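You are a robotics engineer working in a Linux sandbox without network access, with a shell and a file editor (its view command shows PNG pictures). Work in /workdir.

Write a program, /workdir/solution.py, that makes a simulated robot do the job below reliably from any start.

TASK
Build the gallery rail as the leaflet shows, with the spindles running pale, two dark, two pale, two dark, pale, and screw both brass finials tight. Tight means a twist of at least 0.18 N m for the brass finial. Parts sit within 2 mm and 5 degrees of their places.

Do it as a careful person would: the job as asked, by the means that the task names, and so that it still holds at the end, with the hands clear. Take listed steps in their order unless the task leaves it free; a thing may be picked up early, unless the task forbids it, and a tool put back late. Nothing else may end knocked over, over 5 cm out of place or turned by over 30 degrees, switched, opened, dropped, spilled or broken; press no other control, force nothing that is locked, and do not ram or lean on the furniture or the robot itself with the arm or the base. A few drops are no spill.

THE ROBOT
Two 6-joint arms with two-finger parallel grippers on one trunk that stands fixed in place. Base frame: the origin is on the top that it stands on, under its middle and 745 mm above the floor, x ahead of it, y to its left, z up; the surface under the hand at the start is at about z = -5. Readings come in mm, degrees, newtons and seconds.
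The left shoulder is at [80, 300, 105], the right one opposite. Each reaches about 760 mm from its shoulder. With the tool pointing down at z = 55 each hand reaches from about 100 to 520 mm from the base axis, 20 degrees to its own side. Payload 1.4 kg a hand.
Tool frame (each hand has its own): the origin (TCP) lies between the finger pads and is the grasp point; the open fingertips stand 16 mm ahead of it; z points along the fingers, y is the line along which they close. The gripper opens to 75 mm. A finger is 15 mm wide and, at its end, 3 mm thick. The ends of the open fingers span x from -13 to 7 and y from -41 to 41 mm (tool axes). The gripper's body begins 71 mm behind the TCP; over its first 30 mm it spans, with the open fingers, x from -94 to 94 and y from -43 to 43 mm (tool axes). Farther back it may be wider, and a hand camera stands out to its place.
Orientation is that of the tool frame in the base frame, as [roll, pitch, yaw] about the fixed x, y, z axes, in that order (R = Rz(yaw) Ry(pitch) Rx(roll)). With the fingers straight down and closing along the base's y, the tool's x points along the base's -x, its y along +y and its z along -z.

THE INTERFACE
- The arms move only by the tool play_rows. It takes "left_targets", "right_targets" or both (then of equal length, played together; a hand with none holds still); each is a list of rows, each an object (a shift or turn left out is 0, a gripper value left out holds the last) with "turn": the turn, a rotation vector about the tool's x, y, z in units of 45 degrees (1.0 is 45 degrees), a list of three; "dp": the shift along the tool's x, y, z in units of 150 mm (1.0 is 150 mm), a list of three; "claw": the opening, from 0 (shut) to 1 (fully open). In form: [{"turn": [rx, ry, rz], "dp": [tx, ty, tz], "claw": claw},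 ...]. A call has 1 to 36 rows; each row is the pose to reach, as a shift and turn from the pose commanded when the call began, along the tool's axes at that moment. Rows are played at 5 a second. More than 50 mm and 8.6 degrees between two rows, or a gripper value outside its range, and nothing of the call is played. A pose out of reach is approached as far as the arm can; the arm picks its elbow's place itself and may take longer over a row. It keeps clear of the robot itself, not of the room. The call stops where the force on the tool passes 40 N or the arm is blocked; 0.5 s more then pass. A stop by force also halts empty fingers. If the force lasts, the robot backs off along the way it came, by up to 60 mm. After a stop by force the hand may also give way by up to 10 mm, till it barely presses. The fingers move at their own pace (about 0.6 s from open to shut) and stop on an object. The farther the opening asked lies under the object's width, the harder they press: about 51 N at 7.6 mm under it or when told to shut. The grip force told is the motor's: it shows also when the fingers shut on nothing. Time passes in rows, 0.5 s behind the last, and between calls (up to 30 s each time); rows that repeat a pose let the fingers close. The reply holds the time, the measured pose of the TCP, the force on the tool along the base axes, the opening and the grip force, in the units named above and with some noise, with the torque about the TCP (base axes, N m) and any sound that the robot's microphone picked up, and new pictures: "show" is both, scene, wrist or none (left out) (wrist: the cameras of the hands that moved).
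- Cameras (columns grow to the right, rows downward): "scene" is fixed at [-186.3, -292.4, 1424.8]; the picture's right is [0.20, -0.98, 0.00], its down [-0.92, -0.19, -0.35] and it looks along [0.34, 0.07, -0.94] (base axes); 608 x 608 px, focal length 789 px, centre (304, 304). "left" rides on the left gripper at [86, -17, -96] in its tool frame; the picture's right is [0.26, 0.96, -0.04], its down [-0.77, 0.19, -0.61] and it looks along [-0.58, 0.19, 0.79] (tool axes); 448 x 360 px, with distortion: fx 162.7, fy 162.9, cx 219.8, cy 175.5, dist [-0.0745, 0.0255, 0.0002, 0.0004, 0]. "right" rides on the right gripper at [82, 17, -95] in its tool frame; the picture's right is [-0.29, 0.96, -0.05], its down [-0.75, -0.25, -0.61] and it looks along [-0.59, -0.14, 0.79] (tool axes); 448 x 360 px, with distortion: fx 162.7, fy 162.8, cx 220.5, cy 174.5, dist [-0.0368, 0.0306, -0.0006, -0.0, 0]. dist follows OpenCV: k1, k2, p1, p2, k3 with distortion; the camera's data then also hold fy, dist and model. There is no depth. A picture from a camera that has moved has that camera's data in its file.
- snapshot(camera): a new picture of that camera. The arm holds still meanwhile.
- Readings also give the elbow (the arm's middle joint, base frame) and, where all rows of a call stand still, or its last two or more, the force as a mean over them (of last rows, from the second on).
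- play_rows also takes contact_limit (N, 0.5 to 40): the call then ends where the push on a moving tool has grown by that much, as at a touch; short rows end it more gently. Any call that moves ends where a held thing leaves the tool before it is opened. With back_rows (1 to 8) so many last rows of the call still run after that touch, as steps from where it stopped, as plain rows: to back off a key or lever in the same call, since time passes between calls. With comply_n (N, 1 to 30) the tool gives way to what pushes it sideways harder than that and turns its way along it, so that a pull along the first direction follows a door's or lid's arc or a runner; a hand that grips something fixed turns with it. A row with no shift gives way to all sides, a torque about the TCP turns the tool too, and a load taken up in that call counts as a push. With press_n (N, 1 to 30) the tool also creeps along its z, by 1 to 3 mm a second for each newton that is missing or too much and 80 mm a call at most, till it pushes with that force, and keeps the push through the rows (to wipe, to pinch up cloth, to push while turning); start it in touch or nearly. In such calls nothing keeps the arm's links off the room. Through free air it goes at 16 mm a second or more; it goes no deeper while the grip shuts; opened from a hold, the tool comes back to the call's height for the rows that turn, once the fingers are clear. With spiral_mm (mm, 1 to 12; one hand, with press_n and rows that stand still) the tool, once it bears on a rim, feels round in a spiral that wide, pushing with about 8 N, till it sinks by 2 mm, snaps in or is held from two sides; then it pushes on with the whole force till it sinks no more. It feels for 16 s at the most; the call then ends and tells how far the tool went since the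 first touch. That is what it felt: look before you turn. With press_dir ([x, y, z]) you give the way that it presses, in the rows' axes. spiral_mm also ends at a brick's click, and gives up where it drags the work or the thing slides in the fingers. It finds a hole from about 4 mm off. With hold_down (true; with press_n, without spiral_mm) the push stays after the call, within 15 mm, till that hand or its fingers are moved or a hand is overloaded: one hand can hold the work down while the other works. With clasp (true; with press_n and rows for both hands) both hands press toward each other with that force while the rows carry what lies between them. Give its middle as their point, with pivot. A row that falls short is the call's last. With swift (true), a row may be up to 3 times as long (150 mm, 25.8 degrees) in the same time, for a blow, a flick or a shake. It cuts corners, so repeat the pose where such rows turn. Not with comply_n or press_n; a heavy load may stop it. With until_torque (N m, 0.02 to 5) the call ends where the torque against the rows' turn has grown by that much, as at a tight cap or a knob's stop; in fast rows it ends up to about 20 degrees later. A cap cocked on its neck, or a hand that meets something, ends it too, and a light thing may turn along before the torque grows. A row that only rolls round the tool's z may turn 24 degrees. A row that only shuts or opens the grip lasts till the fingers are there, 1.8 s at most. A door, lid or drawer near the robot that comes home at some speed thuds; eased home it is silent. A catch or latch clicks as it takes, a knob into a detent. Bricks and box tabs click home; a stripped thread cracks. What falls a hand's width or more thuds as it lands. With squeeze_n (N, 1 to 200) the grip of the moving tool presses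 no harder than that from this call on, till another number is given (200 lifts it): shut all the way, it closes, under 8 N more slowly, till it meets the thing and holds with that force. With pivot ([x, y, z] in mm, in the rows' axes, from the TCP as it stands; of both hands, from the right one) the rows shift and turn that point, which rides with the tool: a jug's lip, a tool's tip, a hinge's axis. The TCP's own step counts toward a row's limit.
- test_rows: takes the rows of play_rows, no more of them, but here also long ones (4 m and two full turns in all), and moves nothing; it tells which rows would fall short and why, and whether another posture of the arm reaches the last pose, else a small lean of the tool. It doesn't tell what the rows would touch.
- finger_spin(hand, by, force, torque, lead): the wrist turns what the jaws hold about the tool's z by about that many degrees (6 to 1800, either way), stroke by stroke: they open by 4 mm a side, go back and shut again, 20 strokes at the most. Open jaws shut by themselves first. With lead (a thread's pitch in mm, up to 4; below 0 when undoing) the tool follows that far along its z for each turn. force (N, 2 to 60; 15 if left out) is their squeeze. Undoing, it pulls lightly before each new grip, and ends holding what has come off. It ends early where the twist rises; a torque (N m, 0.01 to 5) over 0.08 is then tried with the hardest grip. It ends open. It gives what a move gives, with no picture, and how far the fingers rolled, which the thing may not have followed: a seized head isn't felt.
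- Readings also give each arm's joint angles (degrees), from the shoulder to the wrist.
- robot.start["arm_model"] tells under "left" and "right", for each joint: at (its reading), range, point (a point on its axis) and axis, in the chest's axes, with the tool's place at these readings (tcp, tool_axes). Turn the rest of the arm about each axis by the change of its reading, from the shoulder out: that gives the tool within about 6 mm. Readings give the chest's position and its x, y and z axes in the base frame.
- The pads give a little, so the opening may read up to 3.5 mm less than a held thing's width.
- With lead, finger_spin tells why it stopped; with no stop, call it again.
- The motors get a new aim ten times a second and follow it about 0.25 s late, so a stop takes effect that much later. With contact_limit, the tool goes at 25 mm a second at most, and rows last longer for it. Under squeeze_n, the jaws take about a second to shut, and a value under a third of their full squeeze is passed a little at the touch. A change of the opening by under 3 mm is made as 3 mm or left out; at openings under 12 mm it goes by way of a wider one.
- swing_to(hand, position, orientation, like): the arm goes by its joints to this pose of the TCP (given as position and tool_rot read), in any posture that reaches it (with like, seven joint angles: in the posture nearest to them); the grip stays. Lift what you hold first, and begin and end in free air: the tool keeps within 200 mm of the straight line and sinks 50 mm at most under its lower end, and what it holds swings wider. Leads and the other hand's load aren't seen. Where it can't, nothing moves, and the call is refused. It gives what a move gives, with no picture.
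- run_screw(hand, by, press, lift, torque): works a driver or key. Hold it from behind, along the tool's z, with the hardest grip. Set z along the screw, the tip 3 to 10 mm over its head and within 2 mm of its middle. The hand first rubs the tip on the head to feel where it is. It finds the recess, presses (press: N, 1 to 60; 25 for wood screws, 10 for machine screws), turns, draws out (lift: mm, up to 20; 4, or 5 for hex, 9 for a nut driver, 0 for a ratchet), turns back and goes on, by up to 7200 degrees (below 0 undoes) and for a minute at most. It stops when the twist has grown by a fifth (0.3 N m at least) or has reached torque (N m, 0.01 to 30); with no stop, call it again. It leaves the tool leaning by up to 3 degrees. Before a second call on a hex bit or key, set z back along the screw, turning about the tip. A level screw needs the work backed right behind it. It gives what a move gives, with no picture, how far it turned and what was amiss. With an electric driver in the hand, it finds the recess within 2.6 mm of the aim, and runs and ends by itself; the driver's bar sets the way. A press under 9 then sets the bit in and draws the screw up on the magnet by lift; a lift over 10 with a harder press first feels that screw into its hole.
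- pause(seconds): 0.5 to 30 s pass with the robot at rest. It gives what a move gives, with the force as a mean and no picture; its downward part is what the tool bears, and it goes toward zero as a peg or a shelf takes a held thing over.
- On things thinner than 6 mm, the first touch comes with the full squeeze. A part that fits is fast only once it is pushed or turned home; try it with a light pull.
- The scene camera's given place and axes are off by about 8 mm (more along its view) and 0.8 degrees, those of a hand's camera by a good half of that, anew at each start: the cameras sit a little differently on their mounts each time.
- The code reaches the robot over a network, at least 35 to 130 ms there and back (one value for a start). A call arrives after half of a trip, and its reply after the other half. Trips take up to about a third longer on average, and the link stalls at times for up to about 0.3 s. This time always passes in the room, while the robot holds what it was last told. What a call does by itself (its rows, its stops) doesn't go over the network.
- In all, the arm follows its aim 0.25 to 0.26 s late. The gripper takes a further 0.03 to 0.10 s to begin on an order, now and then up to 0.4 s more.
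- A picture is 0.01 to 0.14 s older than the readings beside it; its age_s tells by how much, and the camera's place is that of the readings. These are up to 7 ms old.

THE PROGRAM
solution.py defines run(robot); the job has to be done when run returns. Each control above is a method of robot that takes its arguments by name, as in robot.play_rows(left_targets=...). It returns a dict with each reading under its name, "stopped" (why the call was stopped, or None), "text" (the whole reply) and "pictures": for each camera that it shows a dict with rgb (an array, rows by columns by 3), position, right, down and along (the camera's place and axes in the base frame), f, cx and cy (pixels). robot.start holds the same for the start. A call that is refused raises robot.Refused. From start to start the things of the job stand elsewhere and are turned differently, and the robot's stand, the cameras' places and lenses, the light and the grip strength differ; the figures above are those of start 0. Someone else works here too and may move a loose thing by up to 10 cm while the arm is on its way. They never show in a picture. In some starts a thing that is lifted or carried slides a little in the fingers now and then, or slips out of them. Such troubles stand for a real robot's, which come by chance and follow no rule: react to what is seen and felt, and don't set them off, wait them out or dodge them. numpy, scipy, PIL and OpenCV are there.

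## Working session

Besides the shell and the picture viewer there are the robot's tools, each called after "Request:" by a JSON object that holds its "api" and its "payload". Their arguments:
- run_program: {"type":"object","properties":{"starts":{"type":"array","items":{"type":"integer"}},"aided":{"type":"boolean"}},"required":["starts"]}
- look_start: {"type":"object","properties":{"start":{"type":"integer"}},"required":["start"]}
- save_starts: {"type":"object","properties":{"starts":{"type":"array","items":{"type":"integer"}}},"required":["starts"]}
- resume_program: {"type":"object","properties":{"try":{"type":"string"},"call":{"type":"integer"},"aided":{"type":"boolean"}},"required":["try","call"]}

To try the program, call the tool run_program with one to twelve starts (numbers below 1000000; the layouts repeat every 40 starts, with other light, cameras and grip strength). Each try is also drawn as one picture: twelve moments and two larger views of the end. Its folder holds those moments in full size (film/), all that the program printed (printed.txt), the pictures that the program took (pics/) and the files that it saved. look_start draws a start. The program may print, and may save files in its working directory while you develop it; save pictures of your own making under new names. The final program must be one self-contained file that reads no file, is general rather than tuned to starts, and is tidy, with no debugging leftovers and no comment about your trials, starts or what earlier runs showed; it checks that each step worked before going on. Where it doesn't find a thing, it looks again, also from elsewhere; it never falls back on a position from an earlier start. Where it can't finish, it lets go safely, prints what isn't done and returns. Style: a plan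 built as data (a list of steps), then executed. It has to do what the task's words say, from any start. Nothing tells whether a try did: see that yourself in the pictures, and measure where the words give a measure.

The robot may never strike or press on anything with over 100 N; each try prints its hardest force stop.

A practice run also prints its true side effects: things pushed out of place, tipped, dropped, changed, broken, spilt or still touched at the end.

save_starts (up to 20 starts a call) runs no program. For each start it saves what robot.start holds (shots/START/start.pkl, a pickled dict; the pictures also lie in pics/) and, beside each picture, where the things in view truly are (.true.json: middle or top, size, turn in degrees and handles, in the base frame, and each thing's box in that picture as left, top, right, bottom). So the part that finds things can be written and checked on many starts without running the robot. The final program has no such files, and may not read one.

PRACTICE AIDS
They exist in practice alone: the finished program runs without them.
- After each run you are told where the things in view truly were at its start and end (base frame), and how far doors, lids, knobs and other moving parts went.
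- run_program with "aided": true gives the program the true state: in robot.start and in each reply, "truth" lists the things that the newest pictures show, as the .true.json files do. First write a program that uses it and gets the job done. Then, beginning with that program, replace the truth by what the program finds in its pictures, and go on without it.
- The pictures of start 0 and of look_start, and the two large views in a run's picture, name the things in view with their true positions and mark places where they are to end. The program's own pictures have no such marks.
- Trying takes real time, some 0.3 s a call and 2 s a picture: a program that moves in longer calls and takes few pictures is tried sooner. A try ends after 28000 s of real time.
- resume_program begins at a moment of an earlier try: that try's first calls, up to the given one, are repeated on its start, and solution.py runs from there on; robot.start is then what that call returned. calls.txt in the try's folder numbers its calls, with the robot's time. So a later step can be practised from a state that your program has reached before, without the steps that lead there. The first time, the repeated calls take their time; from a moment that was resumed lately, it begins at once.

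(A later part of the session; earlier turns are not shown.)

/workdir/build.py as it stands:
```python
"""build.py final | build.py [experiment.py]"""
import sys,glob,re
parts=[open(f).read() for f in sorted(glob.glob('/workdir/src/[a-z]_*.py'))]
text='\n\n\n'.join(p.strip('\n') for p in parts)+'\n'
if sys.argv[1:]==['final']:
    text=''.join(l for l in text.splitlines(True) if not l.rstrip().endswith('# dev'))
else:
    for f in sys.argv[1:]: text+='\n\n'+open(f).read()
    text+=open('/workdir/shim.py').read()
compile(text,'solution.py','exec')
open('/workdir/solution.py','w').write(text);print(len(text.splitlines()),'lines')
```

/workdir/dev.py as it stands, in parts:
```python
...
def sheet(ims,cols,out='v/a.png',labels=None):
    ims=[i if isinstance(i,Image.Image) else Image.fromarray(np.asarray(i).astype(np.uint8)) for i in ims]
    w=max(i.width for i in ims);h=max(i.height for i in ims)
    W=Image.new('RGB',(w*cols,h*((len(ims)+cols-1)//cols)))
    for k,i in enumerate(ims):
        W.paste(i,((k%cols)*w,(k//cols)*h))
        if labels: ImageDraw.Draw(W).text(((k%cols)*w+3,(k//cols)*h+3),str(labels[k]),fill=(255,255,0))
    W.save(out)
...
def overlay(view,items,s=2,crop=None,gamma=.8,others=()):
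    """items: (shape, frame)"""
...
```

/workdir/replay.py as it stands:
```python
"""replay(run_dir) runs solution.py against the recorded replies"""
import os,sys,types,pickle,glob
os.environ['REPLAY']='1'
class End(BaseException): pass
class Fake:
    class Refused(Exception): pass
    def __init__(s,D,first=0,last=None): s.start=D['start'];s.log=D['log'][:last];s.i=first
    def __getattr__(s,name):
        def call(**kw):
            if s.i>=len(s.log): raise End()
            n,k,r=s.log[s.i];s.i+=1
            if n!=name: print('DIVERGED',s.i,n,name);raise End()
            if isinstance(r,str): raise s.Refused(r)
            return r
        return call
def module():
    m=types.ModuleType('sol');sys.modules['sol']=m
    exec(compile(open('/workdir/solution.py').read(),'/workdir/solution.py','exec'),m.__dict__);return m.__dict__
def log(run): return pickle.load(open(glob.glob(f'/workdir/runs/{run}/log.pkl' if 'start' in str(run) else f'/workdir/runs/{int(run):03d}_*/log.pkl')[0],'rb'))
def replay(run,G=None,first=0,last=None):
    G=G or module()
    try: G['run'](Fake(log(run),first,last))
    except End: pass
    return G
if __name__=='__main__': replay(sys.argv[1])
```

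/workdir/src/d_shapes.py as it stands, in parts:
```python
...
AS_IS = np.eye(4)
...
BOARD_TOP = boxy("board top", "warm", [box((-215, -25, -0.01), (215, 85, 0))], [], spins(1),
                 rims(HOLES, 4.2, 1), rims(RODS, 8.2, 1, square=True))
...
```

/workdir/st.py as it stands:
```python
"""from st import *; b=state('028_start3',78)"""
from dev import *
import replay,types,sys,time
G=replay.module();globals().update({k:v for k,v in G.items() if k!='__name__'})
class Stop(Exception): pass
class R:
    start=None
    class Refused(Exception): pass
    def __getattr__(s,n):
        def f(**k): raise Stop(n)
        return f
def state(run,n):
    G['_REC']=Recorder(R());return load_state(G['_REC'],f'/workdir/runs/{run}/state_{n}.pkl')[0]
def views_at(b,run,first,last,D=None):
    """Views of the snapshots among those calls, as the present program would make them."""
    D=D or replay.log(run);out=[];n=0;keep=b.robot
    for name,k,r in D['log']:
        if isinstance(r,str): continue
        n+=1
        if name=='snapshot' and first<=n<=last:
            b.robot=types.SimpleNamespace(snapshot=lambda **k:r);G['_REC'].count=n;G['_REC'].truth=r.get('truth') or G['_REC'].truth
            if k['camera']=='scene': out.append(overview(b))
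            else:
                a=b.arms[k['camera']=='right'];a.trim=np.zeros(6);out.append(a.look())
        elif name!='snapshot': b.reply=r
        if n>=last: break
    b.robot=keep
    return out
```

```bash
cd /workdir && cat sm tr rv.py rv2.py tl.py; ls runs/033_start31 runs/033_start31/film; grep -n "slipped\|STATE" runs/033_start31/trace.txt | head -20
```

```text
#!/bin/bash
# sm RUN: summary of each try
for d in /workdir/runs/$1_*; do echo "== $(basename $d) calls $(wc -l < $d/calls.txt) pecks $(grep -c PECK $d/trace.txt) routes $(grep -c route $d/trace.txt): $(tail -1 $d/printed.txt | cut -c1-70)"
grep -E "TROUBLE|heard|Error|passed its limit" $d/trace.txt | sed -E 's/^\[([0-9]+) [0-9]+s\]/\1/; s/STATE TROUBLE//' | cut -c1-90 | head -${2:-12}; done
#!/bin/bash
# tr run first last [grep pattern] [width]
awk -v a=$2 -v b=$3 '{n=substr($1,2)+0} n>=a && n<=b' /workdir/runs/$1/trace.txt | grep -E "${4:-.}" | grep -vE "${NOT:-t board|   \?}" | sed -E 's/ +/ /g; s/\[ /[/g; s/ \]/]/g; s/([0-9]\.[0-9])[0-9]( |\])/\1\2/3g; s/^\[([0-9]+) [0-9]+s\]/\1/' | cut -c1-${5:-150}
"""rv.py run first last [scale] [half] [shape] [view index]: draw the recorded fits between those calls"""
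from dev import *
import replay,sys
globals().update({k:v for k,v in mods().items() if k!='__name__'})
def views_of(f):
    out=[]
    for p,F,b,c,*s in f['views']:
        v=View(p,F);v.blind=np.unpackbits(b)[:v.blind.size].reshape(v.blind.shape);out.append(v);v.slack=(s+[.01])[0]
    return out
def others_of(f): return [Thing(globals()[n],F) for n,F in f['others'] if n]
def refit(f,**k):
    a=dict(views=views_of(f),shape=globals()[f['shape']],guess=f['guess'],prior=f['prior'],others=others_of(f),reaches=f['reaches'],stance=f['stance']);a.update(k);return fit(**a)
if __name__=='__main__':
    A=sys.argv+['']*8
    run,a,b=A[1],int(A[2]),int(A[3]);s=float(A[4] or 3);half=int(A[5] or 70)
    ims=[];lab=[]
    for f in replay.log(run)['fits']:
        if a<=f['call']<=b and f['shape'] and (f['shape']==A[6] if A[6] else f['shape']!='BOARD_TOP'):
            sh=globals()[f['shape']];F=f['frame']@f['stance'];c=place(F,[sh.middle])[0]
            ims.append(overlay(views_of(f)[int(A[7] or -1)],[(sh,F),(BOARD_TOP,AS_IS)],s,(c,half) if half else None,others=others_of(f)));lab.append(f"{f['call']} {sh.name} {f['matched']} {f['share']:.2f}")
    n=int(1500//ims[0].width);rows=max(1,int(1000//ims[0].height));k=max(1,-(-len(ims)//(rows*n)));sheet(ims[::k],min(n,len(ims)),labels=lab[::k])
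"""rv2.py run shape scale half calls...: all views of the last fit of that shape at each call"""
from rv import *
A=sys.argv;F=replay.log(A[1])['fits'];ims=[];lab=[]
for c in map(int,A[5:]):
    f=[f for f in F if f['call']==c and f['shape']==A[2]][-1];sh=globals()[f['shape']];P=f['frame']@f['stance']
    for v in views_of(f):
        ims.append(overlay(v,[(sh,P),(BOARD_TOP,AS_IS)],float(A[3]),(place(P,[sh.middle])[0],int(A[4])) if int(A[4]) else None,others=others_of(f)));lab.append(f"{c} {f['matched']} {f['share']:.2f}")
sheet(ims,min(int(1500//ims[0].width),len(ims)),labels=lab)
"""tl.py run first last name: true place of that thing in the true board frame, with calls"""
from dev import *
import replay,sys
globals().update({k:v for k,v in mods().items() if k!='__name__'})
def timeline(D,a,b,name,near=None):
    n=0
    for nm,k,r in D['log']:
        if isinstance(r,str): continue
        n+=1
        if not a<=n<=b: continue
        if nm=='play_rows':
            h='left' if 'left_targets' in k else 'right';rows=k[h+'_targets']
            print(n,h[0],len(rows),np.round(np.array(rows[-1]['dp'])*150,1),np.round(np.array(rows[-1]['turn'])*45,1),rows[-1].get('claw') and round(rows[-1]['claw']*75),{q:v for q,v in k.items() if 'targets' not in q},r[h+'_position'],r[h+'_gripper_width'],(r['stopped'] or '')[:14])
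        elif r.get('truth') and k['camera']==h:
            for t in r['truth']:
                if name in t['name'] and norm(np.array(t['centre'])-r['pictures'][h]['position'])<250: print(n,'     ',t['centre'],t['tilt'],t['yaw'])
if __name__=='__main__':
    D=replay.log(sys.argv[1])
    for r in sys.argv[3:]:
        a,b=map(int,r.split('-'));timeline(D,a,b,sys.argv[2]);print()
runs/033_start31:
calls.txt
film
film.png
log.pkl
pics
printed.txt
solution.py
state_119.pkl
state_168.pkl
state_217.pkl
state_269.pkl
state_42.pkl
state_66.pkl
state_70.pkl
state_79.pkl
trace.txt

runs/033_start31/film:
00_0s.png
01_21s.png
02_48s.png
03_75s.png
04_110s.png
05_170s.png
06_218s.png
07_265s.png
08_322s.png
09_383s.png
10_463s.png
11_560s.png
21:[42 89s] STATE find the board
113:[66 172s] STATE find the parts
119:[70 178s] STATE tell the pale spindles from the dark ones
120:[70 178s] STATE lay the finials within reach
129:[79 195s] STATE TROUBLE the post slipped out of the fingers
190:[119 270s] STATE TROUBLE the post is nowhere to be seen
273:[168 367s] STATE TROUBLE the post is nowhere to be seen
367:[217 469s] STATE TROUBLE the post is nowhere to be seen
461:[269 537s] STATE set the left post on its rod
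462:[269 537s] STATE TROUBLE no arm can bring the post to its place
463:[269 537s] STATE TROUBLE no arm can bring the post to its place
464:[269 537s] STATE TROUBLE no arm can bring the post to its place
465:[269 537s] STATE TROUBLE no arm can bring the post to its place
466:[269 537s] STATE TROUBLE no arm can bring the post to its place
467:[269 537s] STATE TROUBLE no arm can bring the post to its place
468:[269 537s] STATE TROUBLE no arm can bring the post to its place
```

```bash
cd /workdir && python build.py && grep -l "slipped out" runs/*/printed.txt; grep -h -B3 "slipped" runs/03*/trace.txt | cut -c1-220 | head -60
```

```text
2375 lines
runs/028_start14/printed.txt
runs/033_start31/printed.txt
runs/033_start5/printed.txt
[77 190s] gripped 23.2 [-0.09  0.17  0.05  1.02  0.04  0.6 ] T[ -0.1 -10.7   0.7]0
[79 195s] REPLY heard: thud
[79 195s] REPLY stopped in row 14 (right hand): the held thing left the tool; the commanded pose is now the measured one
[79 195s] STATE TROUBLE the post slipped out of the fingers
--
[423 571s] sight rail 211 1.0 [-0.35  0.1  -0.12  0.03 -0.42 -0.14]
[427 576s] gripped 25.7 [-0.17 -0.01 -0.05  1.28 -0.21  1.36] T[ 0.3  3.8 -1.8]0
[429 579s] REPLY stopped in row 1 (right hand): the held thing left the tool; the commanded pose is now the measured one
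[429 579s] STATE TROUBLE the rail slipped out of the fingers
--
[484 638s] sight finial 55 0.79 [ 0.04 -0.34 -0.02 -0.42 -0.03 -0.94]
[487 642s] gripped 24.8 [ 0.07 -0.05 -0.04 -0.58  0.05  0.01] T[-2.1  0.8 -1.6]90
[489 644s] REPLY stopped in row 1 (right hand): the held thing left the tool; the commanded pose is now the measured one
[489 644s] STATE TROUBLE the finial slipped out of the fingers
```

```bash
cd /workdir && cat dev.py; python tl.py 033_start31 "gallery post" 74-90; ls runs/033_start31/pics | head -80 | tr '\n' ' '; python - <<'EOF'
from st import *
b=state('033_start31',79)
V=views_at(b,'033_start31',80,100)
ims=[overlay(v,[(BOARD_TOP,AS_IS)],1.1,None) for v in V[:6]]
sheet(ims,3)
EOF
```

```text
from PIL import Image,ImageDraw
import numpy as np,pickle
np.set_printoptions(suppress=True,linewidth=200,precision=2)
def sheet(ims,cols,out='v/a.png',labels=None):
    ims=[i if isinstance(i,Image.Image) else Image.fromarray(np.asarray(i).astype(np.uint8)) for i in ims]
    w=max(i.width for i in ims);h=max(i.height for i in ims)
    W=Image.new('RGB',(w*cols,h*((len(ims)+cols-1)//cols)))
    for k,i in enumerate(ims):
        W.paste(i,((k%cols)*w,(k//cols)*h))
        if labels: ImageDraw.Draw(W).text(((k%cols)*w+3,(k//cols)*h+3),str(labels[k]),fill=(255,255,0))
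    W.save(out)
def zoom(rgb,box,s,gamma=1):
    a=(255*(np.asarray(rgb)/255.)**gamma).astype(np.uint8)
    i=Image.fromarray(a).crop(box);return i.resize((int(i.width*s),int(i.height*s)),Image.BICUBIC)
def load(*fs):
    g={}
    for f in fs: exec(open(f).read(),g)
    return g
def rect(c,F,ur,vr,s,step=20,gamma=.6):
    """picture on the plane z=0 of frame F; u to the right, v up"""
    u=np.arange(ur[0],ur[1],1/s);v=np.arange(vr[1],vr[0],-1/s);U,V=np.meshgrid(u,v)
    P=np.stack([U,V,0*U],-1)@F[:3,:3].T+F[:3,3]
    import cv2
    m=c.proj(P).astype(np.float32)
    o=cv2.remap(c.rgb,m[...,0],m[...,1],cv2.INTER_CUBIC)
    im=Image.fromarray((255*(o/255.)**gamma).astype(np.uint8));d=ImageDraw.Draw(im)
    for a in range(int(np.ceil(ur[0]/step))*step,int(ur[1]),step):
        d.text(((a-ur[0])*s+2,0),str(a),fill=(255,255,0))
        for b in range(int(np.ceil(vr[0]/step))*step,int(vr[1]),step):
            x,y=(a-ur[0])*s,(vr[1]-b)*s;d.ellipse([x-1.2,y-1.2,x+1.2,y+1.2],fill=(255,0,0) if a and b else (0,255,255))
    for b in range(int(np.ceil(vr[0]/step))*step,int(vr[1]),step): d.text((0,(vr[1]-b)*s-5),str(b),fill=(255,255,0))
    return im
import glob as _g
def mods(upto='z'):
    import types,sys
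    m=types.ModuleType('sol');sys.modules['sol']=m
    for f in sorted(_g.glob('/workdir/src/[a-z]_*.py')):
        if f.split('/')[-1][0]<=upto: exec(compile(open(f).read(),f,'exec'),m.__dict__)
    return m.__dict__
def overlay(view,items,s=2,crop=None,gamma=.8,others=()):
    """items: (shape, frame)"""
    import sys;G=sys.modules['sol'].__dict__
    a=np.clip(view.rgb,0,255).copy();a[view.blind>0]=a[view.blind>0]*.7+[0,0,40]
    im=Image.fromarray((255*(a/255.)**gamma).astype(np.uint8))
    if crop is not None:
        c=view.project(np.array(crop[0],float));box=(int(c[0]-crop[1]),int(c[1]-crop[1]),int(c[0]-crop[1])+2*crop[1],int(c[1]-crop[1])+2*crop[1]);im=im.crop(box);o=np.array(box[:2])
    else: o=np.zeros(2)
    im=im.resize((int(im.width*s),int(im.height*s)),Image.BICUBIC);d=ImageDraw.Draw(im)
    for k,(sh,F) in enumerate(items):
        p,n=view.outline(sh,F)
        if sh.marks: p=np.vstack([p,view.rims(sh,F)[0]])
        P=G['place'](F,p);hid=view.hidden(P,others)
        for (x,y),h in zip((view.project(P)-o+.5)*s,hid): d.rectangle([x-.6,y-.6,x+.6,y+.6],fill=(90,90,255) if h else (255,0,255))
    return im
000_left.json 000_left.png 000_right.json 000_right.png 000_scene.json 000_scene.png 003_left.json 003_left.png 006_left.json 006_left.png 008_left.json 008_left.png 012_right.json 012_right.png 014_right.json 014_right.png 017_right.json 017_right.png 019_scene.json 019_scene.png 020_scene.json 020_scene.png 023_left.json 023_left.png 025_left.json 025_left.png 028_left.json 028_left.png 031_left.json 031_left.png 033_left.json 033_left.png 036_left.json 036_left.png 040_right.json 040_right.png 043_right.json 043_right.png 045_right.json 045_right.png 048_right.json 048_right.png 050_right.json 050_right.png 053_right.json 053_right.png 056_right.json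 056_right.png 058_right.json 058_right.png 061_right.json 061_right.png 063_right.json 063_right.png 066_right.json 066_right.png 068_right.json 068_right.png 071_right.json 071_right.png 073_right.json 073_right.png 076_right.json 076_right.png 078_right.json 078_right.png 081_right.json 081_right.png 083_right.json 083_right.png 085_right.json 085_right.png 087_right.json 087_right.png 090_right.json 090_right.png 092_right.json 092_right.png 100_right.json 100_right.png [81 0s] right board 193 0.98 [ 0.03  0.11 -0.25  0.25 -0.23 -0.17] 3.57
[83 0s] right board 208 0.98 [ 0.04  0.04 -0.05  0.39 -0.11  0.51] 3.57
[86 0s] left board 23 1.0 [ 0.17 -0.05  0.07  0.55  2.69  0.31] 2.72
[88 0s] left board 82 0.98 [ 0.05 -0.02  0.08 -0.69  0.88 -0.02] 2.76
[93 0s] right board 163 0.99 [ 0.09 -0.01  0.14 -1.24  0.64  0.68] 3.78
[95 0s] right board 163 0.98 [ 0.05 -0.09  0.05  0.31  0.54  0.42] 1.46Traceback (most recent call last):
  File "/workdir/tl.py", line 20, in <module>
    a,b=map(int,r.split('-'));timeline(D,a,b,sys.argv[2]);print()
                              ~~~~~~~~^^^^^^^^^^^^^^^^^^^
  File "/workdir/tl.py", line 14, in timeline
    elif r.get('truth') and k['camera']==h:
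                                         ^
UnboundLocalError: cannot access local variable 'h' where it is not associated with a value
```

View /workdir/v/a.png

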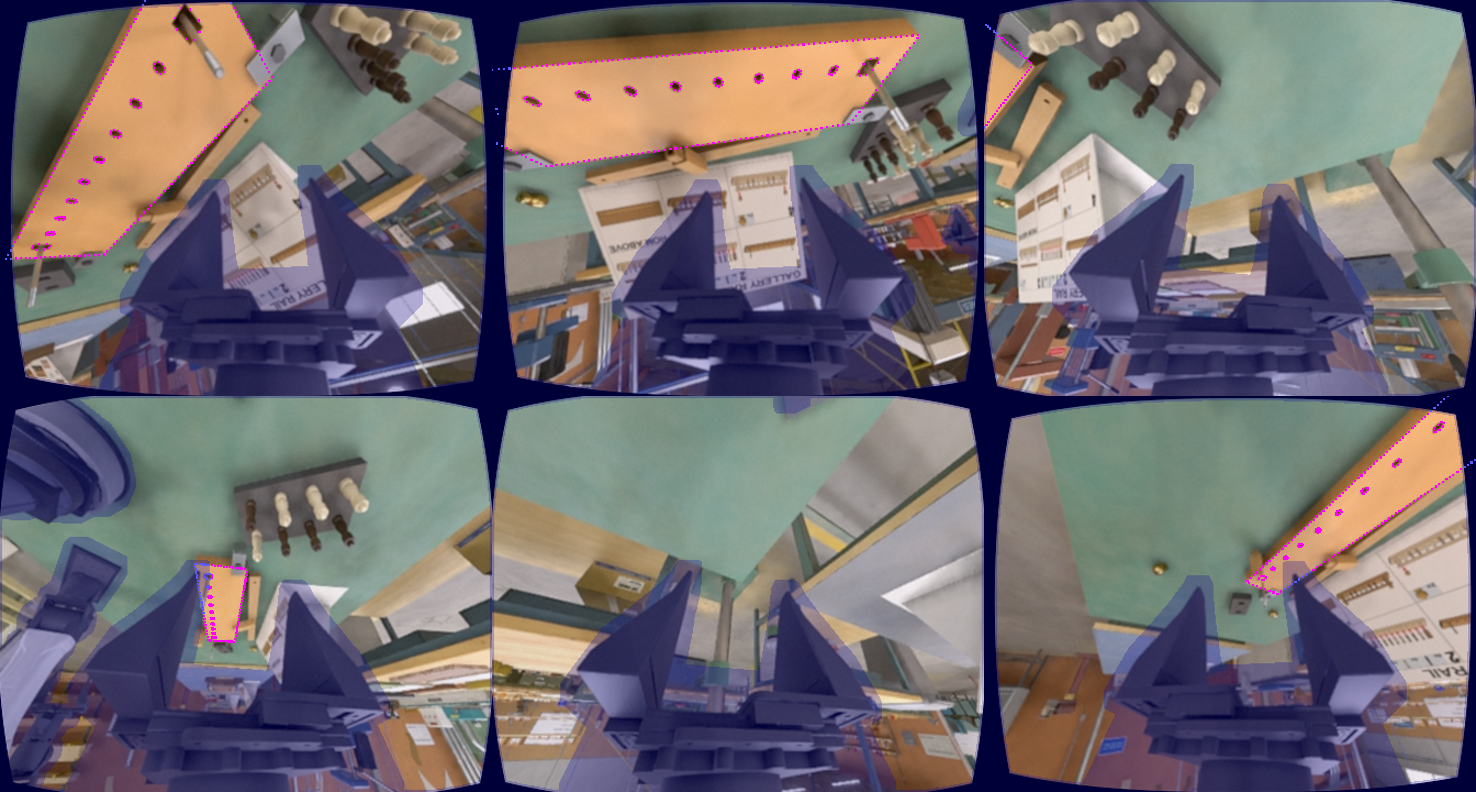

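Request:
{"api": "run_program", "payload": {"starts": [1,2,5,16,20,8,37,38,21,29,11,0], "aided": true}}

```text
start 1: the program ran to its end; ended at 1705 s after 869 calls; force stops 0; side effects: none; picture: runs/034_start1/film.png
truly, at the start (base frame, mm): ash spindle middle [365.0, 125.0, 48.0], turned -171.0 degrees; walnut spindle middle [334.0, 156.0, 48.0], turned 120.0 degrees; walnut spindle middle [428.0, 63.0, 48.0], turned 102.0 degrees; ash spindle middle [463.0, 99.0, 48.0], turned 56.0 degrees; ash spindle middle [432.0, 130.0, 48.0], turned 139.0 degrees; walnut spindle middle [397.0, 94.0, 48.0], turned 59.0 degrees; walnut spindle middle [401.0, 161.0, 48.0], turned 75.0 degrees; ash spindle middle [370.0, 192.0, 48.0], turned 78.0 degrees; gallery post middle [414.0, -493.0, 36.0], turned 42.0 degrees; gallery post middle [129.0, -190.0, 36.0], turned -157.0 degrees; top rail middle [339.0, -232.0, 6.0], turned -107.0 degrees; brass finial middle [166.0, -475.0, 11.0], turned 1.0 degrees; gallery rail leaflet middle [521.0, -192.0, 131.0], turned -104.0 degrees; spindle block middle [399.0, 128.0, 10.0], turned -135.0 degrees; post block middle [290.0, -543.0, 10.0], turned -104.0 degrees
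truly, at the end (base frame, mm): ash spindle middle [201.0, -296.0, 52.0], turned 118.0 degrees; walnut spindle middle [210.0, -256.0, 52.0], turned 36.0 degrees; walnut spindle middle [251.0, -61.0, 52.0], turned 43.0 degrees; ash spindle middle [259.0, -21.0, 52.0], turned -22.0 degrees; ash spindle middle [234.0, -139.0, 52.0], turned 99.0 degrees; walnut spindle middle [243.0, -100.0, 52.0], turned 16.0 degrees; walnut spindle middle [218.0, -217.0, 52.0], turned 19.0 degrees; ash spindle middle [226.0, -178.0, 52.0], turned 28.0 degrees; gallery post middle [267.0, 18.0, 47.0], turned 168.0 degrees; gallery post middle [193.0, -335.0, 47.0], turned 168.0 degrees; top rail middle [231.0, -159.0, 94.0], turned -102.0 degrees; brass finial middle [267.0, 18.0, 119.0], turned -104.0 degrees; brass finial middle [193.0, -335.0, 119.0], turned 92.0 degrees; post block middle [290.0, -543.0, 10.0], turned -104.0 degrees
Trying to lay the finials within reach: the hand met something on its way to the finial.
Trying to set the left post on its rod: the hand met something on its way to the post.
Trying to set the right post on its rod: the left arm does not reach that far.
The gallery rail is built and both finials are tight.

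start 2: the program ran to its end; ended at 1050 s after 489 calls; force stops 0; side effects: none; picture: runs/034_start2/film.png
truly, at the start (base frame, mm): ash spindle middle [148.0, -4.0, 42.0], turned 6.0 degrees; walnut spindle middle [211.0, -25.0, 42.0], turned -51.0 degrees; walnut spindle middle [249.0, -3.0, 42.0], turned -93.0 degrees; ash spindle middle [135.0, -70.0, 42.0], turned -101.0 degrees; ash spindle middle [186.0, 18.0, 42.0], turned -17.0 degrees; walnut spindle middle [110.0, -27.0, 42.0], turned -21.0 degrees; walnut spindle middle [173.0, -47.0, 42.0], turned 15.0 degrees; ash spindle middle [224.0, 40.0, 42.0], turned -121.0 degrees; gallery post middle [361.0, -380.0, 30.0], turned -122.0 degrees; gallery post middle [413.0, -548.0, 30.0], turned 166.0 degrees; top rail middle [458.0, -97.0, 0.0], turned -42.0 degrees; brass finial middle [696.0, -602.0, 5.0], turned 174.0 degrees; brass finial middle [494.0, -411.0, 5.0], turned -43.0 degrees; post block middle [676.0, -402.0, 4.0], turned -107.0 degrees; gallery rail leaflet middle [580.0, -19.0, 124.0], turned -46.0 degrees; spindle block middle [179.0, -15.0, 4.0], turned -60.0 degrees
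truly, at the end (base frame, mm): ash spindle middle [416.0, -261.0, 46.0], turned -102.0 degrees; walnut spindle middle [361.0, -202.0, 46.0], turned -107.0 degrees; walnut spindle middle [334.0, -173.0, 46.0], turned -173.0 degrees; ash spindle middle [497.0, -348.0, 46.0], turned 168.0 degrees; ash spindle middle [388.0, -231.0, 46.0], turned -108.0 degrees; walnut spindle middle [443.0, -290.0, 46.0], turned -150.0 degrees; walnut spindle middle [470.0, -319.0, 46.0], turned -64.0 degrees; ash spindle middle [306.0, -144.0, 46.0], turned 128.0 degrees; gallery post middle [279.0, -115.0, 41.0], turned -48.0 degrees; gallery post middle [525.0, -378.0, 41.0], turned 133.0 degrees; top rail middle [402.0, -246.0, 88.0], turned -47.0 degrees; brass finial middle [683.0, -751.0, 4.0], turned 79.0 degrees; brass finial middle [279.0, -115.0, 119.0], turned 178.0 degrees
Trying to lay the finials within reach: the fingers did not close squarely on the finial.
Trying to lay the finials within reach: the fingers did not close squarely on the finial.
Trying to lay the finials within reach: the hand met something on its way to the finial.
Trying to lay the finials within reach: the fingers did not close squarely on the finial.
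Trying to put the right finial on its rod: no arm can bring the finial to its place.
Trying to put the right finial on its rod: no arm can bring the finial to its place.
Trying to put the right finial on its rod: no arm can bring the finial to its place.
Trying to put the right finial on its rod: no arm can bring the finial to its place.
Trying to put the right finial on its rod: no arm can bring the finial to its place.
Trying to put the right finial on its rod: no arm can bring the finial to its place.
Trying to put the right finial on its rod: no arm can bring the finial to its place.
Not done: put the right finial on its rod; screw the left finial tight; screw the right finial tight; take the hands clear.

start 5: the program did not end by itself; ended at 900 s after 447 calls; force stops 0; side effects: gallery finial is still touched; picture: runs/034_start5/film.png
truly, at the start (base frame, mm): ash spindle middle [399.0, 130.0, 50.0], turned -107.0 degrees; walnut spindle middle [340.0, 99.0, 50.0], turned -115.0 degrees; walnut spindle middle [423.0, 68.0, 50.0], turned -143.0 degrees; ash spindle middle [440.0, 115.0, 50.0], turned 132.0 degrees; ash spindle middle [358.0, 146.0, 50.0], turned -124.0 degrees; walnut spindle middle [381.0, 83.0, 50.0], turned -85.0 degrees; walnut spindle middle [299.0, 114.0, 50.0], turned 26.0 degrees; ash spindle middle [317.0, 161.0, 50.0], turned 118.0 degrees; gallery post middle [90.0, -469.0, 38.0], turned -150.0 degrees; top rail middle [440.0, -186.0, 8.0], turned -98.0 degrees; brass finial middle [147.0, -612.0, 13.0], turned -128.0 degrees; brass finial middle [201.0, -350.0, 13.0], turned -170.0 degrees; spindle block middle [370.0, 115.0, 12.0], turned -111.0 degrees; gallery rail leaflet middle [595.0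, -203.0, 132.0], turned -91.0 degrees; post block middle [249.0, -639.0, 12.0], turned -126.0 degrees
truly, at the end (base frame, mm): ash spindle middle [242.0, -394.0, 54.0], turned 97.0 degrees; walnut spindle middle [272.0, -196.0, 54.0], turned -84.0 degrees; walnut spindle middle [248.0, -354.0, 54.0], turned 94.0 degrees; ash spindle middle [283.0, -117.0, 54.0], turned 74.0 degrees; ash spindle middle [260.0, -275.0, 54.0], turned 154.0 degrees; walnut spindle middle [254.0, -315.0, 54.0], turned -173.0 degrees; walnut spindle middle [277.0, -157.0, 54.0], turned 37.0 degrees; ash spindle middle [266.0, -236.0, 54.0], turned 130.0 degrees; gallery post middle [237.0, -433.0, 49.0], turned -8.0 degrees; gallery post middle [289.0, -78.0, 49.0], turned 172.0 degrees; top rail middle [263.0, -256.0, 96.0], turned -98.0 degrees; brass finial middle [288.0, -80.0, 152.0], turned 171.0 degrees; brass finial middle [166.0, -42.0, 12.0], turned -50.0 degrees; spindle block middle [370.0, 114.0, 12.0], turned -111.0 degrees; gallery rail leaflet middle [595.0, -203.0, 132.0], turned -91.0 degrees; spice drawer middle [264.0, 912.0, 21.0], turned -98.0 degrees

start 16: the program ran to its end; ended at 1379 s after 586 calls; force stops 0; side effects: none; picture: runs/034_start16/film.png
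truly, at the start (base frame, mm): ash spindle middle [248.0, 23.0, 44.0], turned 54.0 degrees; walnut spindle middle [206.0, 36.0, 44.0], turned 10.0 degrees; walnut spindle middle [122.0, 63.0, 44.0], turned -176.0 degrees; ash spindle middle [164.0, 50.0, 44.0], turned 166.0 degrees; ash spindle middle [263.0, 70.0, 44.0], turned -147.0 degrees; walnut spindle middle [138.0, 111.0, 44.0], turned 12.0 degrees; walnut spindle middle [179.0, 97.0, 44.0], turned 173.0 degrees; ash spindle middle [221.0, 84.0, 44.0], turned -164.0 degrees; gallery post middle [534.0, -490.0, 33.0], turned -156.0 degrees; gallery post middle [365.0, -592.0, 33.0], turned 0.0 degrees; top rail middle [463.0, -260.0, 2.0], turned -92.0 degrees; brass finial middle [290.0, -263.0, 7.0], turned -96.0 degrees; brass finial middle [341.0, -536.0, 7.0], turned 46.0 degrees; gallery rail leaflet middle [617.0, -230.0, 127.0], turned -86.0 degrees; spindle block middle [193.0, 67.0, 6.0], turned -108.0 degrees; post block middle [515.0, -597.0, 6.0], turned -76.0 degrees
truly, at the end (base frame, mm): ash spindle middle [344.0, -390.0, 48.0], turned 1.0 degrees; walnut spindle middle [340.0, -350.0, 48.0], turned -70.0 degrees; walnut spindle middle [320.0, -152.0, 48.0], turned 133.0 degrees; ash spindle middle [316.0, -112.0, 48.0], turned 95.0 degrees; ash spindle middle [332.0, -271.0, 48.0], turned 151.0 degrees; walnut spindle middle [336.0, -311.0, 48.0], turned -74.0 degrees; walnut spindle middle [324.0, -191.0, 48.0], turned 120.0 degrees; ash spindle middle [328.0, -231.0, 48.0], turned 146.0 degrees; gallery post middle [312.0, -72.0, 44.0], turned -84.0 degrees; gallery post middle [348.0, -430.0, 44.0], turned 95.0 degrees; top rail middle [331.0, -251.0, 90.0], turned -84.0 degrees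; brass finial middle [348.0, -430.0, 115.0], turned -100.0 degrees; brass finial middle [312.0, -72.0, 115.0], turned -100.0 degrees; post block middle [515.0, -597.0, 6.0], turned -76.0 degrees
The gallery rail is built and both finials are tight.

start 20: the program ran to its end; ended at 1477 s after 611 calls; force stops 0; side effects: none; picture: runs/034_start20/film.png
truly, at the start (base frame, mm): ash spindle middle [415.0, 255.0, 47.0], turned -44.0 degrees; walnut spindle middle [458.0, 248.0, 47.0], turned -28.0 degrees; walnut spindle middle [372.0, 263.0, 47.0], turned 15.0 degrees; ash spindle middle [328.0, 270.0, 47.0], turned -81.0 degrees; ash spindle middle [380.0, 312.0, 47.0], turned -95.0 degrees; walnut spindle middle [467.0, 297.0, 47.0], turned 127.0 degrees; walnut spindle middle [423.0, 305.0, 47.0], turned 137.0 degrees; ash spindle middle [336.0, 319.0, 47.0], turned -167.0 degrees; gallery post middle [51.0, -128.0, 8.0], turned 5.0 degrees; gallery post middle [252.0, -534.0, 35.0], turned 124.0 degrees; top rail middle [395.0, -59.0, 4.0], turned -94.0 degrees; brass finial middle [164.0, -139.0, 9.0], turned -44.0 degrees; brass finial middle [441.0, -343.0, 9.0], turned -98.0 degrees; spindle block middle [397.0, 284.0, 8.0], turned -99.0 degrees; post block middle [328.0, -471.0, 8.0], turned -57.0 degrees; gallery rail leaflet middle [590.0, -132.0, 129.0], turned -90.0 degrees
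truly, at the end (base frame, mm): ash spindle middle [287.0, 65.0, 51.0], turned -124.0 degrees; ash spindle middle [285.0, -55.0, 51.0], turned -143.0 degrees; gallery post middle [282.0, -255.0, 46.0], turned 88.0 degrees; gallery post middle [288.0, 105.0, 46.0], turned -92.0 degrees; top rail middle [285.0, -76.0, 92.0], turned -91.0 degrees; brass finial middle [288.0, 105.0, 117.0], turned -109.0 degrees; brass finial middle [282.0, -255.0, 117.0], turned -143.0 degrees; post block middle [328.0, -471.0, 8.0], turned -57.0 degrees; spindle block middle [397.0, 284.0, 8.0], turned -100.0 degrees
Trying to put the right finial on its rod: the finial does not show where it was.
The gallery rail is built and both finials are tight.

start 8: the program did not end by itself; ended at 699 s after 365 calls; force stops 0; side effects: gallery top rail is still touched; picture: runs/034_start8/film.png
truly, at the start (base frame, mm): ash spindle middle [421.0, 545.0, 41.0], turned -157.0 degrees; walnut spindle middle [326.0, 508.0, 41.0], turned -81.0 degrees; walnut spindle middle [283.0, 514.0, 41.0], turned -90.0 degrees; ash spindle middle [370.0, 502.0, 41.0], turned 133.0 degrees; ash spindle middle [333.0, 557.0, 41.0], turned -5.0 degrees; walnut spindle middle [290.0, 564.0, 41.0], turned 32.0 degrees; walnut spindle middle [377.0, 551.0, 41.0], turned 128.0 degrees; ash spindle middle [413.0, 495.0, 41.0], turned 3.0 degrees; gallery post middle [262.0, 118.0, 29.0], turned -65.0 degrees; gallery post middle [124.0, -2.0, 29.0], turned -33.0 degrees; top rail middle [494.0, 156.0, -2.0], turned -102.0 degrees; brass finial middle [454.0, -81.0, 3.0], turned 157.0 degrees; brass finial middle [505.0, -118.0, 3.0], turned -98.0 degrees; post block middle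 [350.0, -160.0, 20.0], turned -151.0 degrees; spindle block middle [352.0, 529.0, 2.0], turned -98.0 degrees
truly, at the end (base frame, mm): ash spindle middle [392.0, 318.0, 45.0], turned 157.0 degrees; walnut spindle middle [377.0, 239.0, 45.0], turned -146.0 degrees; walnut spindle middle [355.0, 121.0, 45.0], turned 169.0 degrees; ash spindle middle [362.0, 161.0, 45.0], turned 54.0 degrees; ash spindle middle [340.0, 43.0, 45.0], turned -51.0 degrees; walnut spindle middle [347.0, 82.0, 45.0], turned -79.0 degrees; walnut spindle middle [384.0, 278.0, 45.0], turned 84.0 degrees; ash spindle middle [370.0, 200.0, 45.0], turned -72.0 degrees; gallery post middle [399.0, 357.0, 40.0], turned -9.0 degrees; gallery post middle [332.0, 3.0, 40.0], turned -10.0 degrees; top rail middle [368.0, 183.0, 125.0], turned -101.0 degrees; brass finial middle [454.0, -81.0, 3.0], turned 157.0 degrees; brass finial middle [505.0, -118.0, 3.0], turned -98.0 degrees; gallery rail leaflet middle [658.0, 124.0, 123.0], turned -100.0 degrees; post block middle [350.0, -160.0, 20.0], turned -151.0 degrees; spindle block middle [351.0, 528.0, 2.0], turned -98.0 degrees

start 37: the program ran to its end; ended at 1005 s after 497 calls; force stops 0; side effects: none; picture: runs/034_start37/film.png
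truly, at the start (base frame, mm): ash spindle middle [366.0, 98.0, 50.0], turned -90.0 degrees; walnut spindle middle [326.0, 79.0, 50.0], turned -63.0 degrees; walnut spindle middle [246.0, 42.0, 50.0], turned 177.0 degrees; ash spindle middle [265.0, 106.0, 50.0], turned 144.0 degrees; ash spindle middle [305.0, 124.0, 50.0], turned -113.0 degrees; walnut spindle middle [345.0, 143.0, 50.0], turned 168.0 degrees; walnut spindle middle [225.0, 87.0, 50.0], turned 16.0 degrees; ash spindle middle [286.0, 61.0, 50.0], turned 116.0 degrees; gallery post middle [639.0, -653.0, 38.0], turned -171.0 degrees; gallery post middle [337.0, -561.0, 38.0], turned 57.0 degrees; top rail middle [454.0, -204.0, 7.0], turned -53.0 degrees; brass finial middle [295.0, -392.0, 12.0], turned 173.0 degrees; brass finial middle [500.0, -674.0, 12.0], turned 177.0 degrees; spindle block middle [295.0, 93.0, 11.0], turned -65.0 degrees; gallery rail leaflet middle [572.0, -81.0, 132.0], turned -62.0 degrees; post block middle [665.0, -477.0, 11.0], turned -56.0 degrees
truly, at the end (base frame, mm): ash spindle middle [271.0, -133.0, 54.0], turned -114.0 degrees; walnut spindle middle [292.0, -167.0, 54.0], turned -88.0 degrees; walnut spindle middle [313.0, -201.0, 54.0], turned 92.0 degrees; ash spindle middle [356.0, -269.0, 54.0], turned 62.0 degrees; ash spindle middle [419.0, -371.0, 54.0], turned 128.0 degrees; walnut spindle middle [398.0, -337.0, 54.0], turned 84.0 degrees; walnut spindle middle [377.0, -303.0, 54.0], turned -110.0 degrees; ash spindle middle [334.0, -235.0, 54.0], turned 22.0 degrees; gallery post middle [440.0, -405.0, 49.0], turned 123.0 degrees; gallery post middle [250.0, -99.0, 49.0], turned 122.0 degrees; top rail middle [453.0, -206.0, 12.0], turned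 -56.0 degrees; brass finial middle [295.0, -392.0, 12.0], turned 173.0 degrees; brass finial middle [500.0, -674.0, 12.0], turned 177.0 degrees
Trying to lay the top rail on: the rail slipped out of the fingers.
Trying to lay the top rail on: the rail does not show where it was.
Trying to lay the top rail on: the hand met something on its way to the rail.
Trying to lay the top rail on: the rail does not show where it was.
Trying to lay the top rail on: the hand met something on its way to the rail.
Trying to lay the top rail on: the hand met something on its way to the rail.
Trying to lay the top rail on: the rail does not show where it was.
Not done: lay the top rail on; put the left finial on its rod; put the right finial on its rod; screw the left finial tight; screw the right finial tight; take the hands clear.

start 38: the program ran to its end; ended at 1443 s after 597 calls; force stops 0; side effects: none; picture: runs/034_start38/film.png
truly, at the start (base frame, mm): ash spindle middle [299.0, 152.0, 42.0], turned -162.0 degrees; walnut spindle middle [257.0, 163.0, 42.0], turned -114.0 degrees; walnut spindle middle [172.0, 187.0, 42.0], turned 99.0 degrees; ash spindle middle [215.0, 175.0, 42.0], turned 98.0 degrees; ash spindle middle [271.0, 212.0, 42.0], turned 14.0 degrees; walnut spindle middle [313.0, 200.0, 42.0], turned -132.0 degrees; walnut spindle middle [228.0, 223.0, 42.0], turned -16.0 degrees; ash spindle middle [186.0, 235.0, 42.0], turned 76.0 degrees; gallery post middle [472.0, -386.0, 31.0], turned -95.0 degrees; gallery post middle [220.0, -189.0, 31.0], turned -160.0 degrees; top rail middle [447.0, -57.0, 0.0], turned -95.0 degrees; brass finial middle [309.0, -364.0, 5.0], turned 154.0 degrees; brass finial middle [141.0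, -466.0, 5.0], turned -69.0 degrees; spindle block middle [243.0, 193.0, 4.0], turned -106.0 degrees; post block middle [307.0, -498.0, 22.0], turned -88.0 degrees; gallery rail leaflet middle [599.0, -107.0, 125.0], turned -100.0 degrees
truly, at the end (base frame, mm): ash spindle middle [305.0, 22.0, 46.0], turned 137.0 degrees; walnut spindle middle [300.0, -58.0, 46.0], turned -159.0 degrees; walnut spindle middle [292.0, -178.0, 46.0], turned 96.0 degrees; ash spindle middle [294.0, -138.0, 46.0], turned 94.0 degrees; ash spindle middle [297.0, -98.0, 46.0], turned -50.0 degrees; walnut spindle middle [302.0, -18.0, 46.0], turned 162.0 degrees; walnut spindle middle [289.0, -217.0, 46.0], turned -3.0 degrees; ash spindle middle [286.0, -257.0, 46.0], turned -16.0 degrees; gallery post middle [284.0, -297.0, 42.0], turned -94.0 degrees; gallery post middle [307.0, 62.0, 42.0], turned -94.0 degrees; top rail middle [295.0, -118.0, 88.0], turned -94.0 degrees; brass finial middle [284.0, -297.0, 113.0], turned 146.0 degrees; brass finial middle [307.0, 62.0, 113.0], turned -122.0 degrees; post block middle [307.0, -498.0, 22.0], turned -88.0 degrees; spindle block middle [242.0, 194.0, 4.0], turned -106.0 degrees
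The gallery rail is built and both finials are tight.

start 21: the program ran to its end; ended at 1514 s after 653 calls; force stops 0; side effects: none; picture: runs/034_start21/film.png
truly, at the start (base frame, mm): ash spindle middle [516.0, 380.0, 46.0], turned 106.0 degrees; walnut spindle middle [483.0, 342.0, 46.0], turned 35.0 degrees; walnut spindle middle [416.0, 399.0, 46.0], turned 175.0 degrees; ash spindle middle [450.0, 370.0, 46.0], turned 76.0 degrees; ash spindle middle [549.0, 352.0, 46.0], turned 82.0 degrees; walnut spindle middle [482.0, 409.0, 46.0], turned -68.0 degrees; walnut spindle middle [517.0, 313.0, 46.0], turned 54.0 degrees; ash spindle middle [449.0, 437.0, 46.0], turned 147.0 degrees; gallery post middle [141.0, 3.0, 34.0], turned 160.0 degrees; gallery post middle [175.0, -195.0, 34.0], turned 52.0 degrees; top rail middle [435.0, -19.0, 4.0], turned -92.0 degrees; brass finial middle [144.0, -228.0, 9.0], turned -122.0 degrees; brass finial middle [162.0, -87.0, 9.0], turned -26.0 degrees; post block middle [368.0, -303.0, 8.0], turned 32.0 degrees; spindle block middle [483.0, 375.0, 8.0], turned -130.0 degrees; gallery rail leaflet middle [589.0, 0.0, 128.0], turned -95.0 degrees
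truly, at the end (base frame, mm): ash spindle middle [280.0, 34.0, 50.0], turned -11.0 degrees; walnut spindle middle [298.0, 112.0, 50.0], turned -43.0 degrees; walnut spindle middle [262.0, -44.0, 50.0], turned 58.0 degrees; ash spindle middle [289.0, 73.0, 50.0], turned -12.0 degrees; ash spindle middle [253.0, -83.0, 50.0], turned -25.0 degrees; walnut spindle middle [271.0, -5.0, 50.0], turned -158.0 degrees; walnut spindle middle [307.0, 151.0, 50.0], turned -14.0 degrees; ash spindle middle [316.0, 190.0, 50.0], turned 13.0 degrees; gallery post middle [325.0, 229.0, 45.0], turned -103.0 degrees; gallery post middle [245.0, -122.0, 45.0], turned -14.0 degrees; top rail middle [285.0, 53.0, 92.0], turned -103.0 degrees; brass finial middle [245.0, -122.0, 117.0], turned -29.0 degrees; brass finial middle [325.0, 229.0, 117.0], turned 48.0 degrees; post block middle [368.0, -303.0, 8.0], turned 32.0 degrees; spindle block middle [482.0, 375.0, 8.0], turned -130.0 degrees
Trying to put the left finial on its rod: the finial slipped out of the fingers.
Trying to put the right finial on its rod: the hand met something on its way to the finial.
Trying to put the right finial on its rod: the finial does not show where it was.
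Trying to put the right finial on its rod: the finial does not show where it was.
The gallery rail is built and both finials are tight.

start 29: the program did not end by itself; ended at 140 s after 70 calls; force stops 0; side effects: none; picture: runs/034_start29/film.png
truly, at the start (base frame, mm): ash spindle middle [476.0, 264.0, 49.0], turned -128.0 degrees; walnut spindle middle [391.0, 288.0, 49.0], turned 84.0 degrees; walnut spindle middle [349.0, 300.0, 49.0], turned -61.0 degrees; ash spindle middle [405.0, 336.0, 49.0], turned -167.0 degrees; ash spindle middle [490.0, 312.0, 49.0], turned -159.0 degrees; walnut spindle middle [447.0, 324.0, 49.0], turned 9.0 degrees; walnut spindle middle [434.0, 276.0, 49.0], turned -53.0 degrees; ash spindle middle [363.0, 348.0, 49.0], turned -65.0 degrees; gallery post middle [289.0, -290.0, 37.0], turned 51.0 degrees; gallery post middle [207.0, -447.0, 37.0], turned 167.0 degrees; top rail middle [443.0, -75.0, 7.0], turned -102.0 degrees; brass finial middle [194.0, -310.0, 12.0], turned 8.0 degrees; brass finial middle [191.0, -233.0, 12.0], turned -26.0 degrees; spindle block middle [419.0, 306.0, 11.0], turned -106.0 degrees; post block middle [386.0, -428.0, 11.0], turned -97.0 degrees; gallery rail leaflet middle [602.0, -2.0, 131.0], turned -98.0 degrees
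truly, at the end (base frame, mm): ash spindle middle [476.0, 264.0, 49.0], turned -128.0 degrees; walnut spindle middle [391.0, 288.0, 49.0], turned 84.0 degrees; walnut spindle middle [349.0, 300.0, 49.0], turned -61.0 degrees; ash spindle middle [405.0, 336.0, 49.0], turned -167.0 degrees; ash spindle middle [490.0, 312.0, 49.0], turned -159.0 degrees; walnut spindle middle [447.0, 324.0, 49.0], turned 9.0 degrees; walnut spindle middle [434.0, 276.0, 49.0], turned -53.0 degrees; ash spindle middle [363.0, 348.0, 49.0], turned -65.0 degrees; gallery post middle [289.0, -290.0, 37.0], turned 51.0 degrees; gallery post middle [207.0, -447.0, 37.0], turned 167.0 degrees; top rail middle [443.0, -75.0, 7.0], turned -102.0 degrees; brass finial middle [194.0, -310.0, 12.0], turned 8.0 degrees; brass finial middle [191.0, -233.0, 12.0], turned -26.0 degrees; spindle block middle [419.0, 306.0, 11.0], turned -106.0 degrees; gallery rail leaflet middle [602.0, -2.0, 131.0], turned -98.0 degrees; post block middle [386.0, -428.0, 11.0], turned -97.0 degrees

start 11: the program did not end by itself; ended at 442 s after 202 calls; force stops 0; side effects: gallery spindle is still touched; picture: runs/034_start11/film.png
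truly, at the start (base frame, mm): ash spindle middle [367.0, 311.0, 49.0], turned 96.0 degrees; walnut spindle middle [330.0, 335.0, 49.0], turned -148.0 degrees; walnut spindle middle [284.0, 425.0, 49.0], turned 42.0 degrees; ash spindle middle [320.0, 401.0, 49.0], turned 101.0 degrees; ash spindle middle [357.0, 377.0, 49.0], turned 23.0 degrees; walnut spindle middle [293.0, 359.0, 49.0], turned -81.0 degrees; walnut spindle middle [394.0, 353.0, 49.0], turned 100.0 degrees; ash spindle middle [256.0, 383.0, 49.0], turned 174.0 degrees; gallery post middle [296.0, -84.0, 38.0], turned -88.0 degrees; gallery post middle [359.0, -245.0, 38.0], turned -139.0 degrees; top rail middle [444.0, 56.0, 7.0], turned -82.0 degrees; brass finial middle [593.0, -135.0, 12.0], turned 156.0 degrees; spindle block middle [325.0, 368.0, 11.0], turned -123.0 degrees; post block middle [500.0, -310.0, 11.0], turned -117.0 degrees; gallery rail leaflet middle [597.0, 117.0, 132.0], turned -82.0 degrees
truly, at the end (base frame, mm): ash spindle middle [306.0, 138.0, 82.0], turned 16.0 degrees; walnut spindle middle [330.0, 335.0, 49.0], turned -148.0 degrees; walnut spindle middle [284.0, 425.0, 49.0], turned 42.0 degrees; ash spindle middle [320.0, 401.0, 49.0], turned 101.0 degrees; ash spindle middle [357.0, 377.0, 49.0], turned 23.0 degrees; walnut spindle middle [293.0, 359.0, 49.0], turned -82.0 degrees; ash spindle middle [256.0, 383.0, 49.0], turned 174.0 degrees; gallery post middle [297.0, 177.0, 49.0], turned 11.0 degrees; gallery post middle [362.0, -177.0, 49.0], turned -79.0 degrees; top rail middle [444.0, 56.0, 7.0], turned -82.0 degrees; brass finial middle [593.0, -135.0, 12.0], turned 156.0 degrees; brass finial middle [182.0, -211.0, 12.0], turned 40.0 degrees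; spindle block middle [325.0, 368.0, 11.0], turned -123.0 degrees; gallery rail leaflet middle [597.0, 117.0, 132.0], turned -82.0 degrees

start 0: the program ran to its end; ended at 1332 s after 565 calls; force stops 1, the hardest at 46 N; side effects: none; picture: runs/034_start0/film.png
truly, at the start (base frame, mm): ash spindle middle [325.0, 89.0, 46.0], turned 29.0 degrees; walnut spindle middle [282.0, 140.0, 46.0], turned -35.0 degrees; walnut spindle middle [193.0, 91.0, 46.0], turned 50.0 degrees; ash spindle middle [326.0, 139.0, 46.0], turned -65.0 degrees; ash spindle middle [281.0, 90.0, 46.0], turned 143.0 degrees; walnut spindle middle [237.0, 90.0, 46.0], turned 32.0 degrees; walnut spindle middle [238.0, 140.0, 46.0], turned 115.0 degrees; ash spindle middle [194.0, 141.0, 46.0], turned 158.0 degrees; gallery post middle [167.0, -406.0, 34.0], turned -26.0 degrees; gallery post middle [476.0, -470.0, 34.0], turned -87.0 degrees; top rail middle [436.0, -233.0, 3.0], turned 109.0 degrees; brass finial middle [286.0, -633.0, 8.0], turned 48.0 degrees; brass finial middle [498.0, -520.0, 8.0], turned -61.0 degrees; spindle block middle [259.0, 115.0, 7.0], turned -91.0 degrees; post block middle [334.0, -536.0, 7.0], turned -47.0 degrees; gallery rail leaflet middle [557.0, -67.0, 128.0], turned -80.0 degrees
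truly, at the end (base frame, mm): ash spindle middle [244.0, -185.0, 50.0], turned -12.0 degrees; walnut spindle middle [234.0, -106.0, 50.0], turned -71.0 degrees; walnut spindle middle [239.0, -145.0, 50.0], turned 78.0 degrees; ash spindle middle [229.0, -66.0, 50.0], turned -135.0 degrees; ash spindle middle [248.0, -225.0, 50.0], turned -177.0 degrees; walnut spindle middle [253.0, -264.0, 50.0], turned -109.0 degrees; walnut spindle middle [257.0, -304.0, 50.0], turned -9.0 degrees; ash spindle middle [262.0, -344.0, 50.0], turned 95.0 degrees; gallery post middle [267.0, -384.0, 45.0], turned 96.0 degrees; gallery post middle [225.0, -26.0, 45.0], turned 7.0 degrees; top rail middle [246.0, -205.0, 91.0], turned 97.0 degrees; brass finial middle [225.0, -26.0, 116.0], turned -81.0 degrees; brass finial middle [267.0, -384.0, 116.0], turned 66.0 degrees; post block middle [334.0, -536.0, 7.0], turned -47.0 degrees
Trying to put the right finial on its rod: the finial does not show where it was.
The gallery rail is built and both finials are tight.
```

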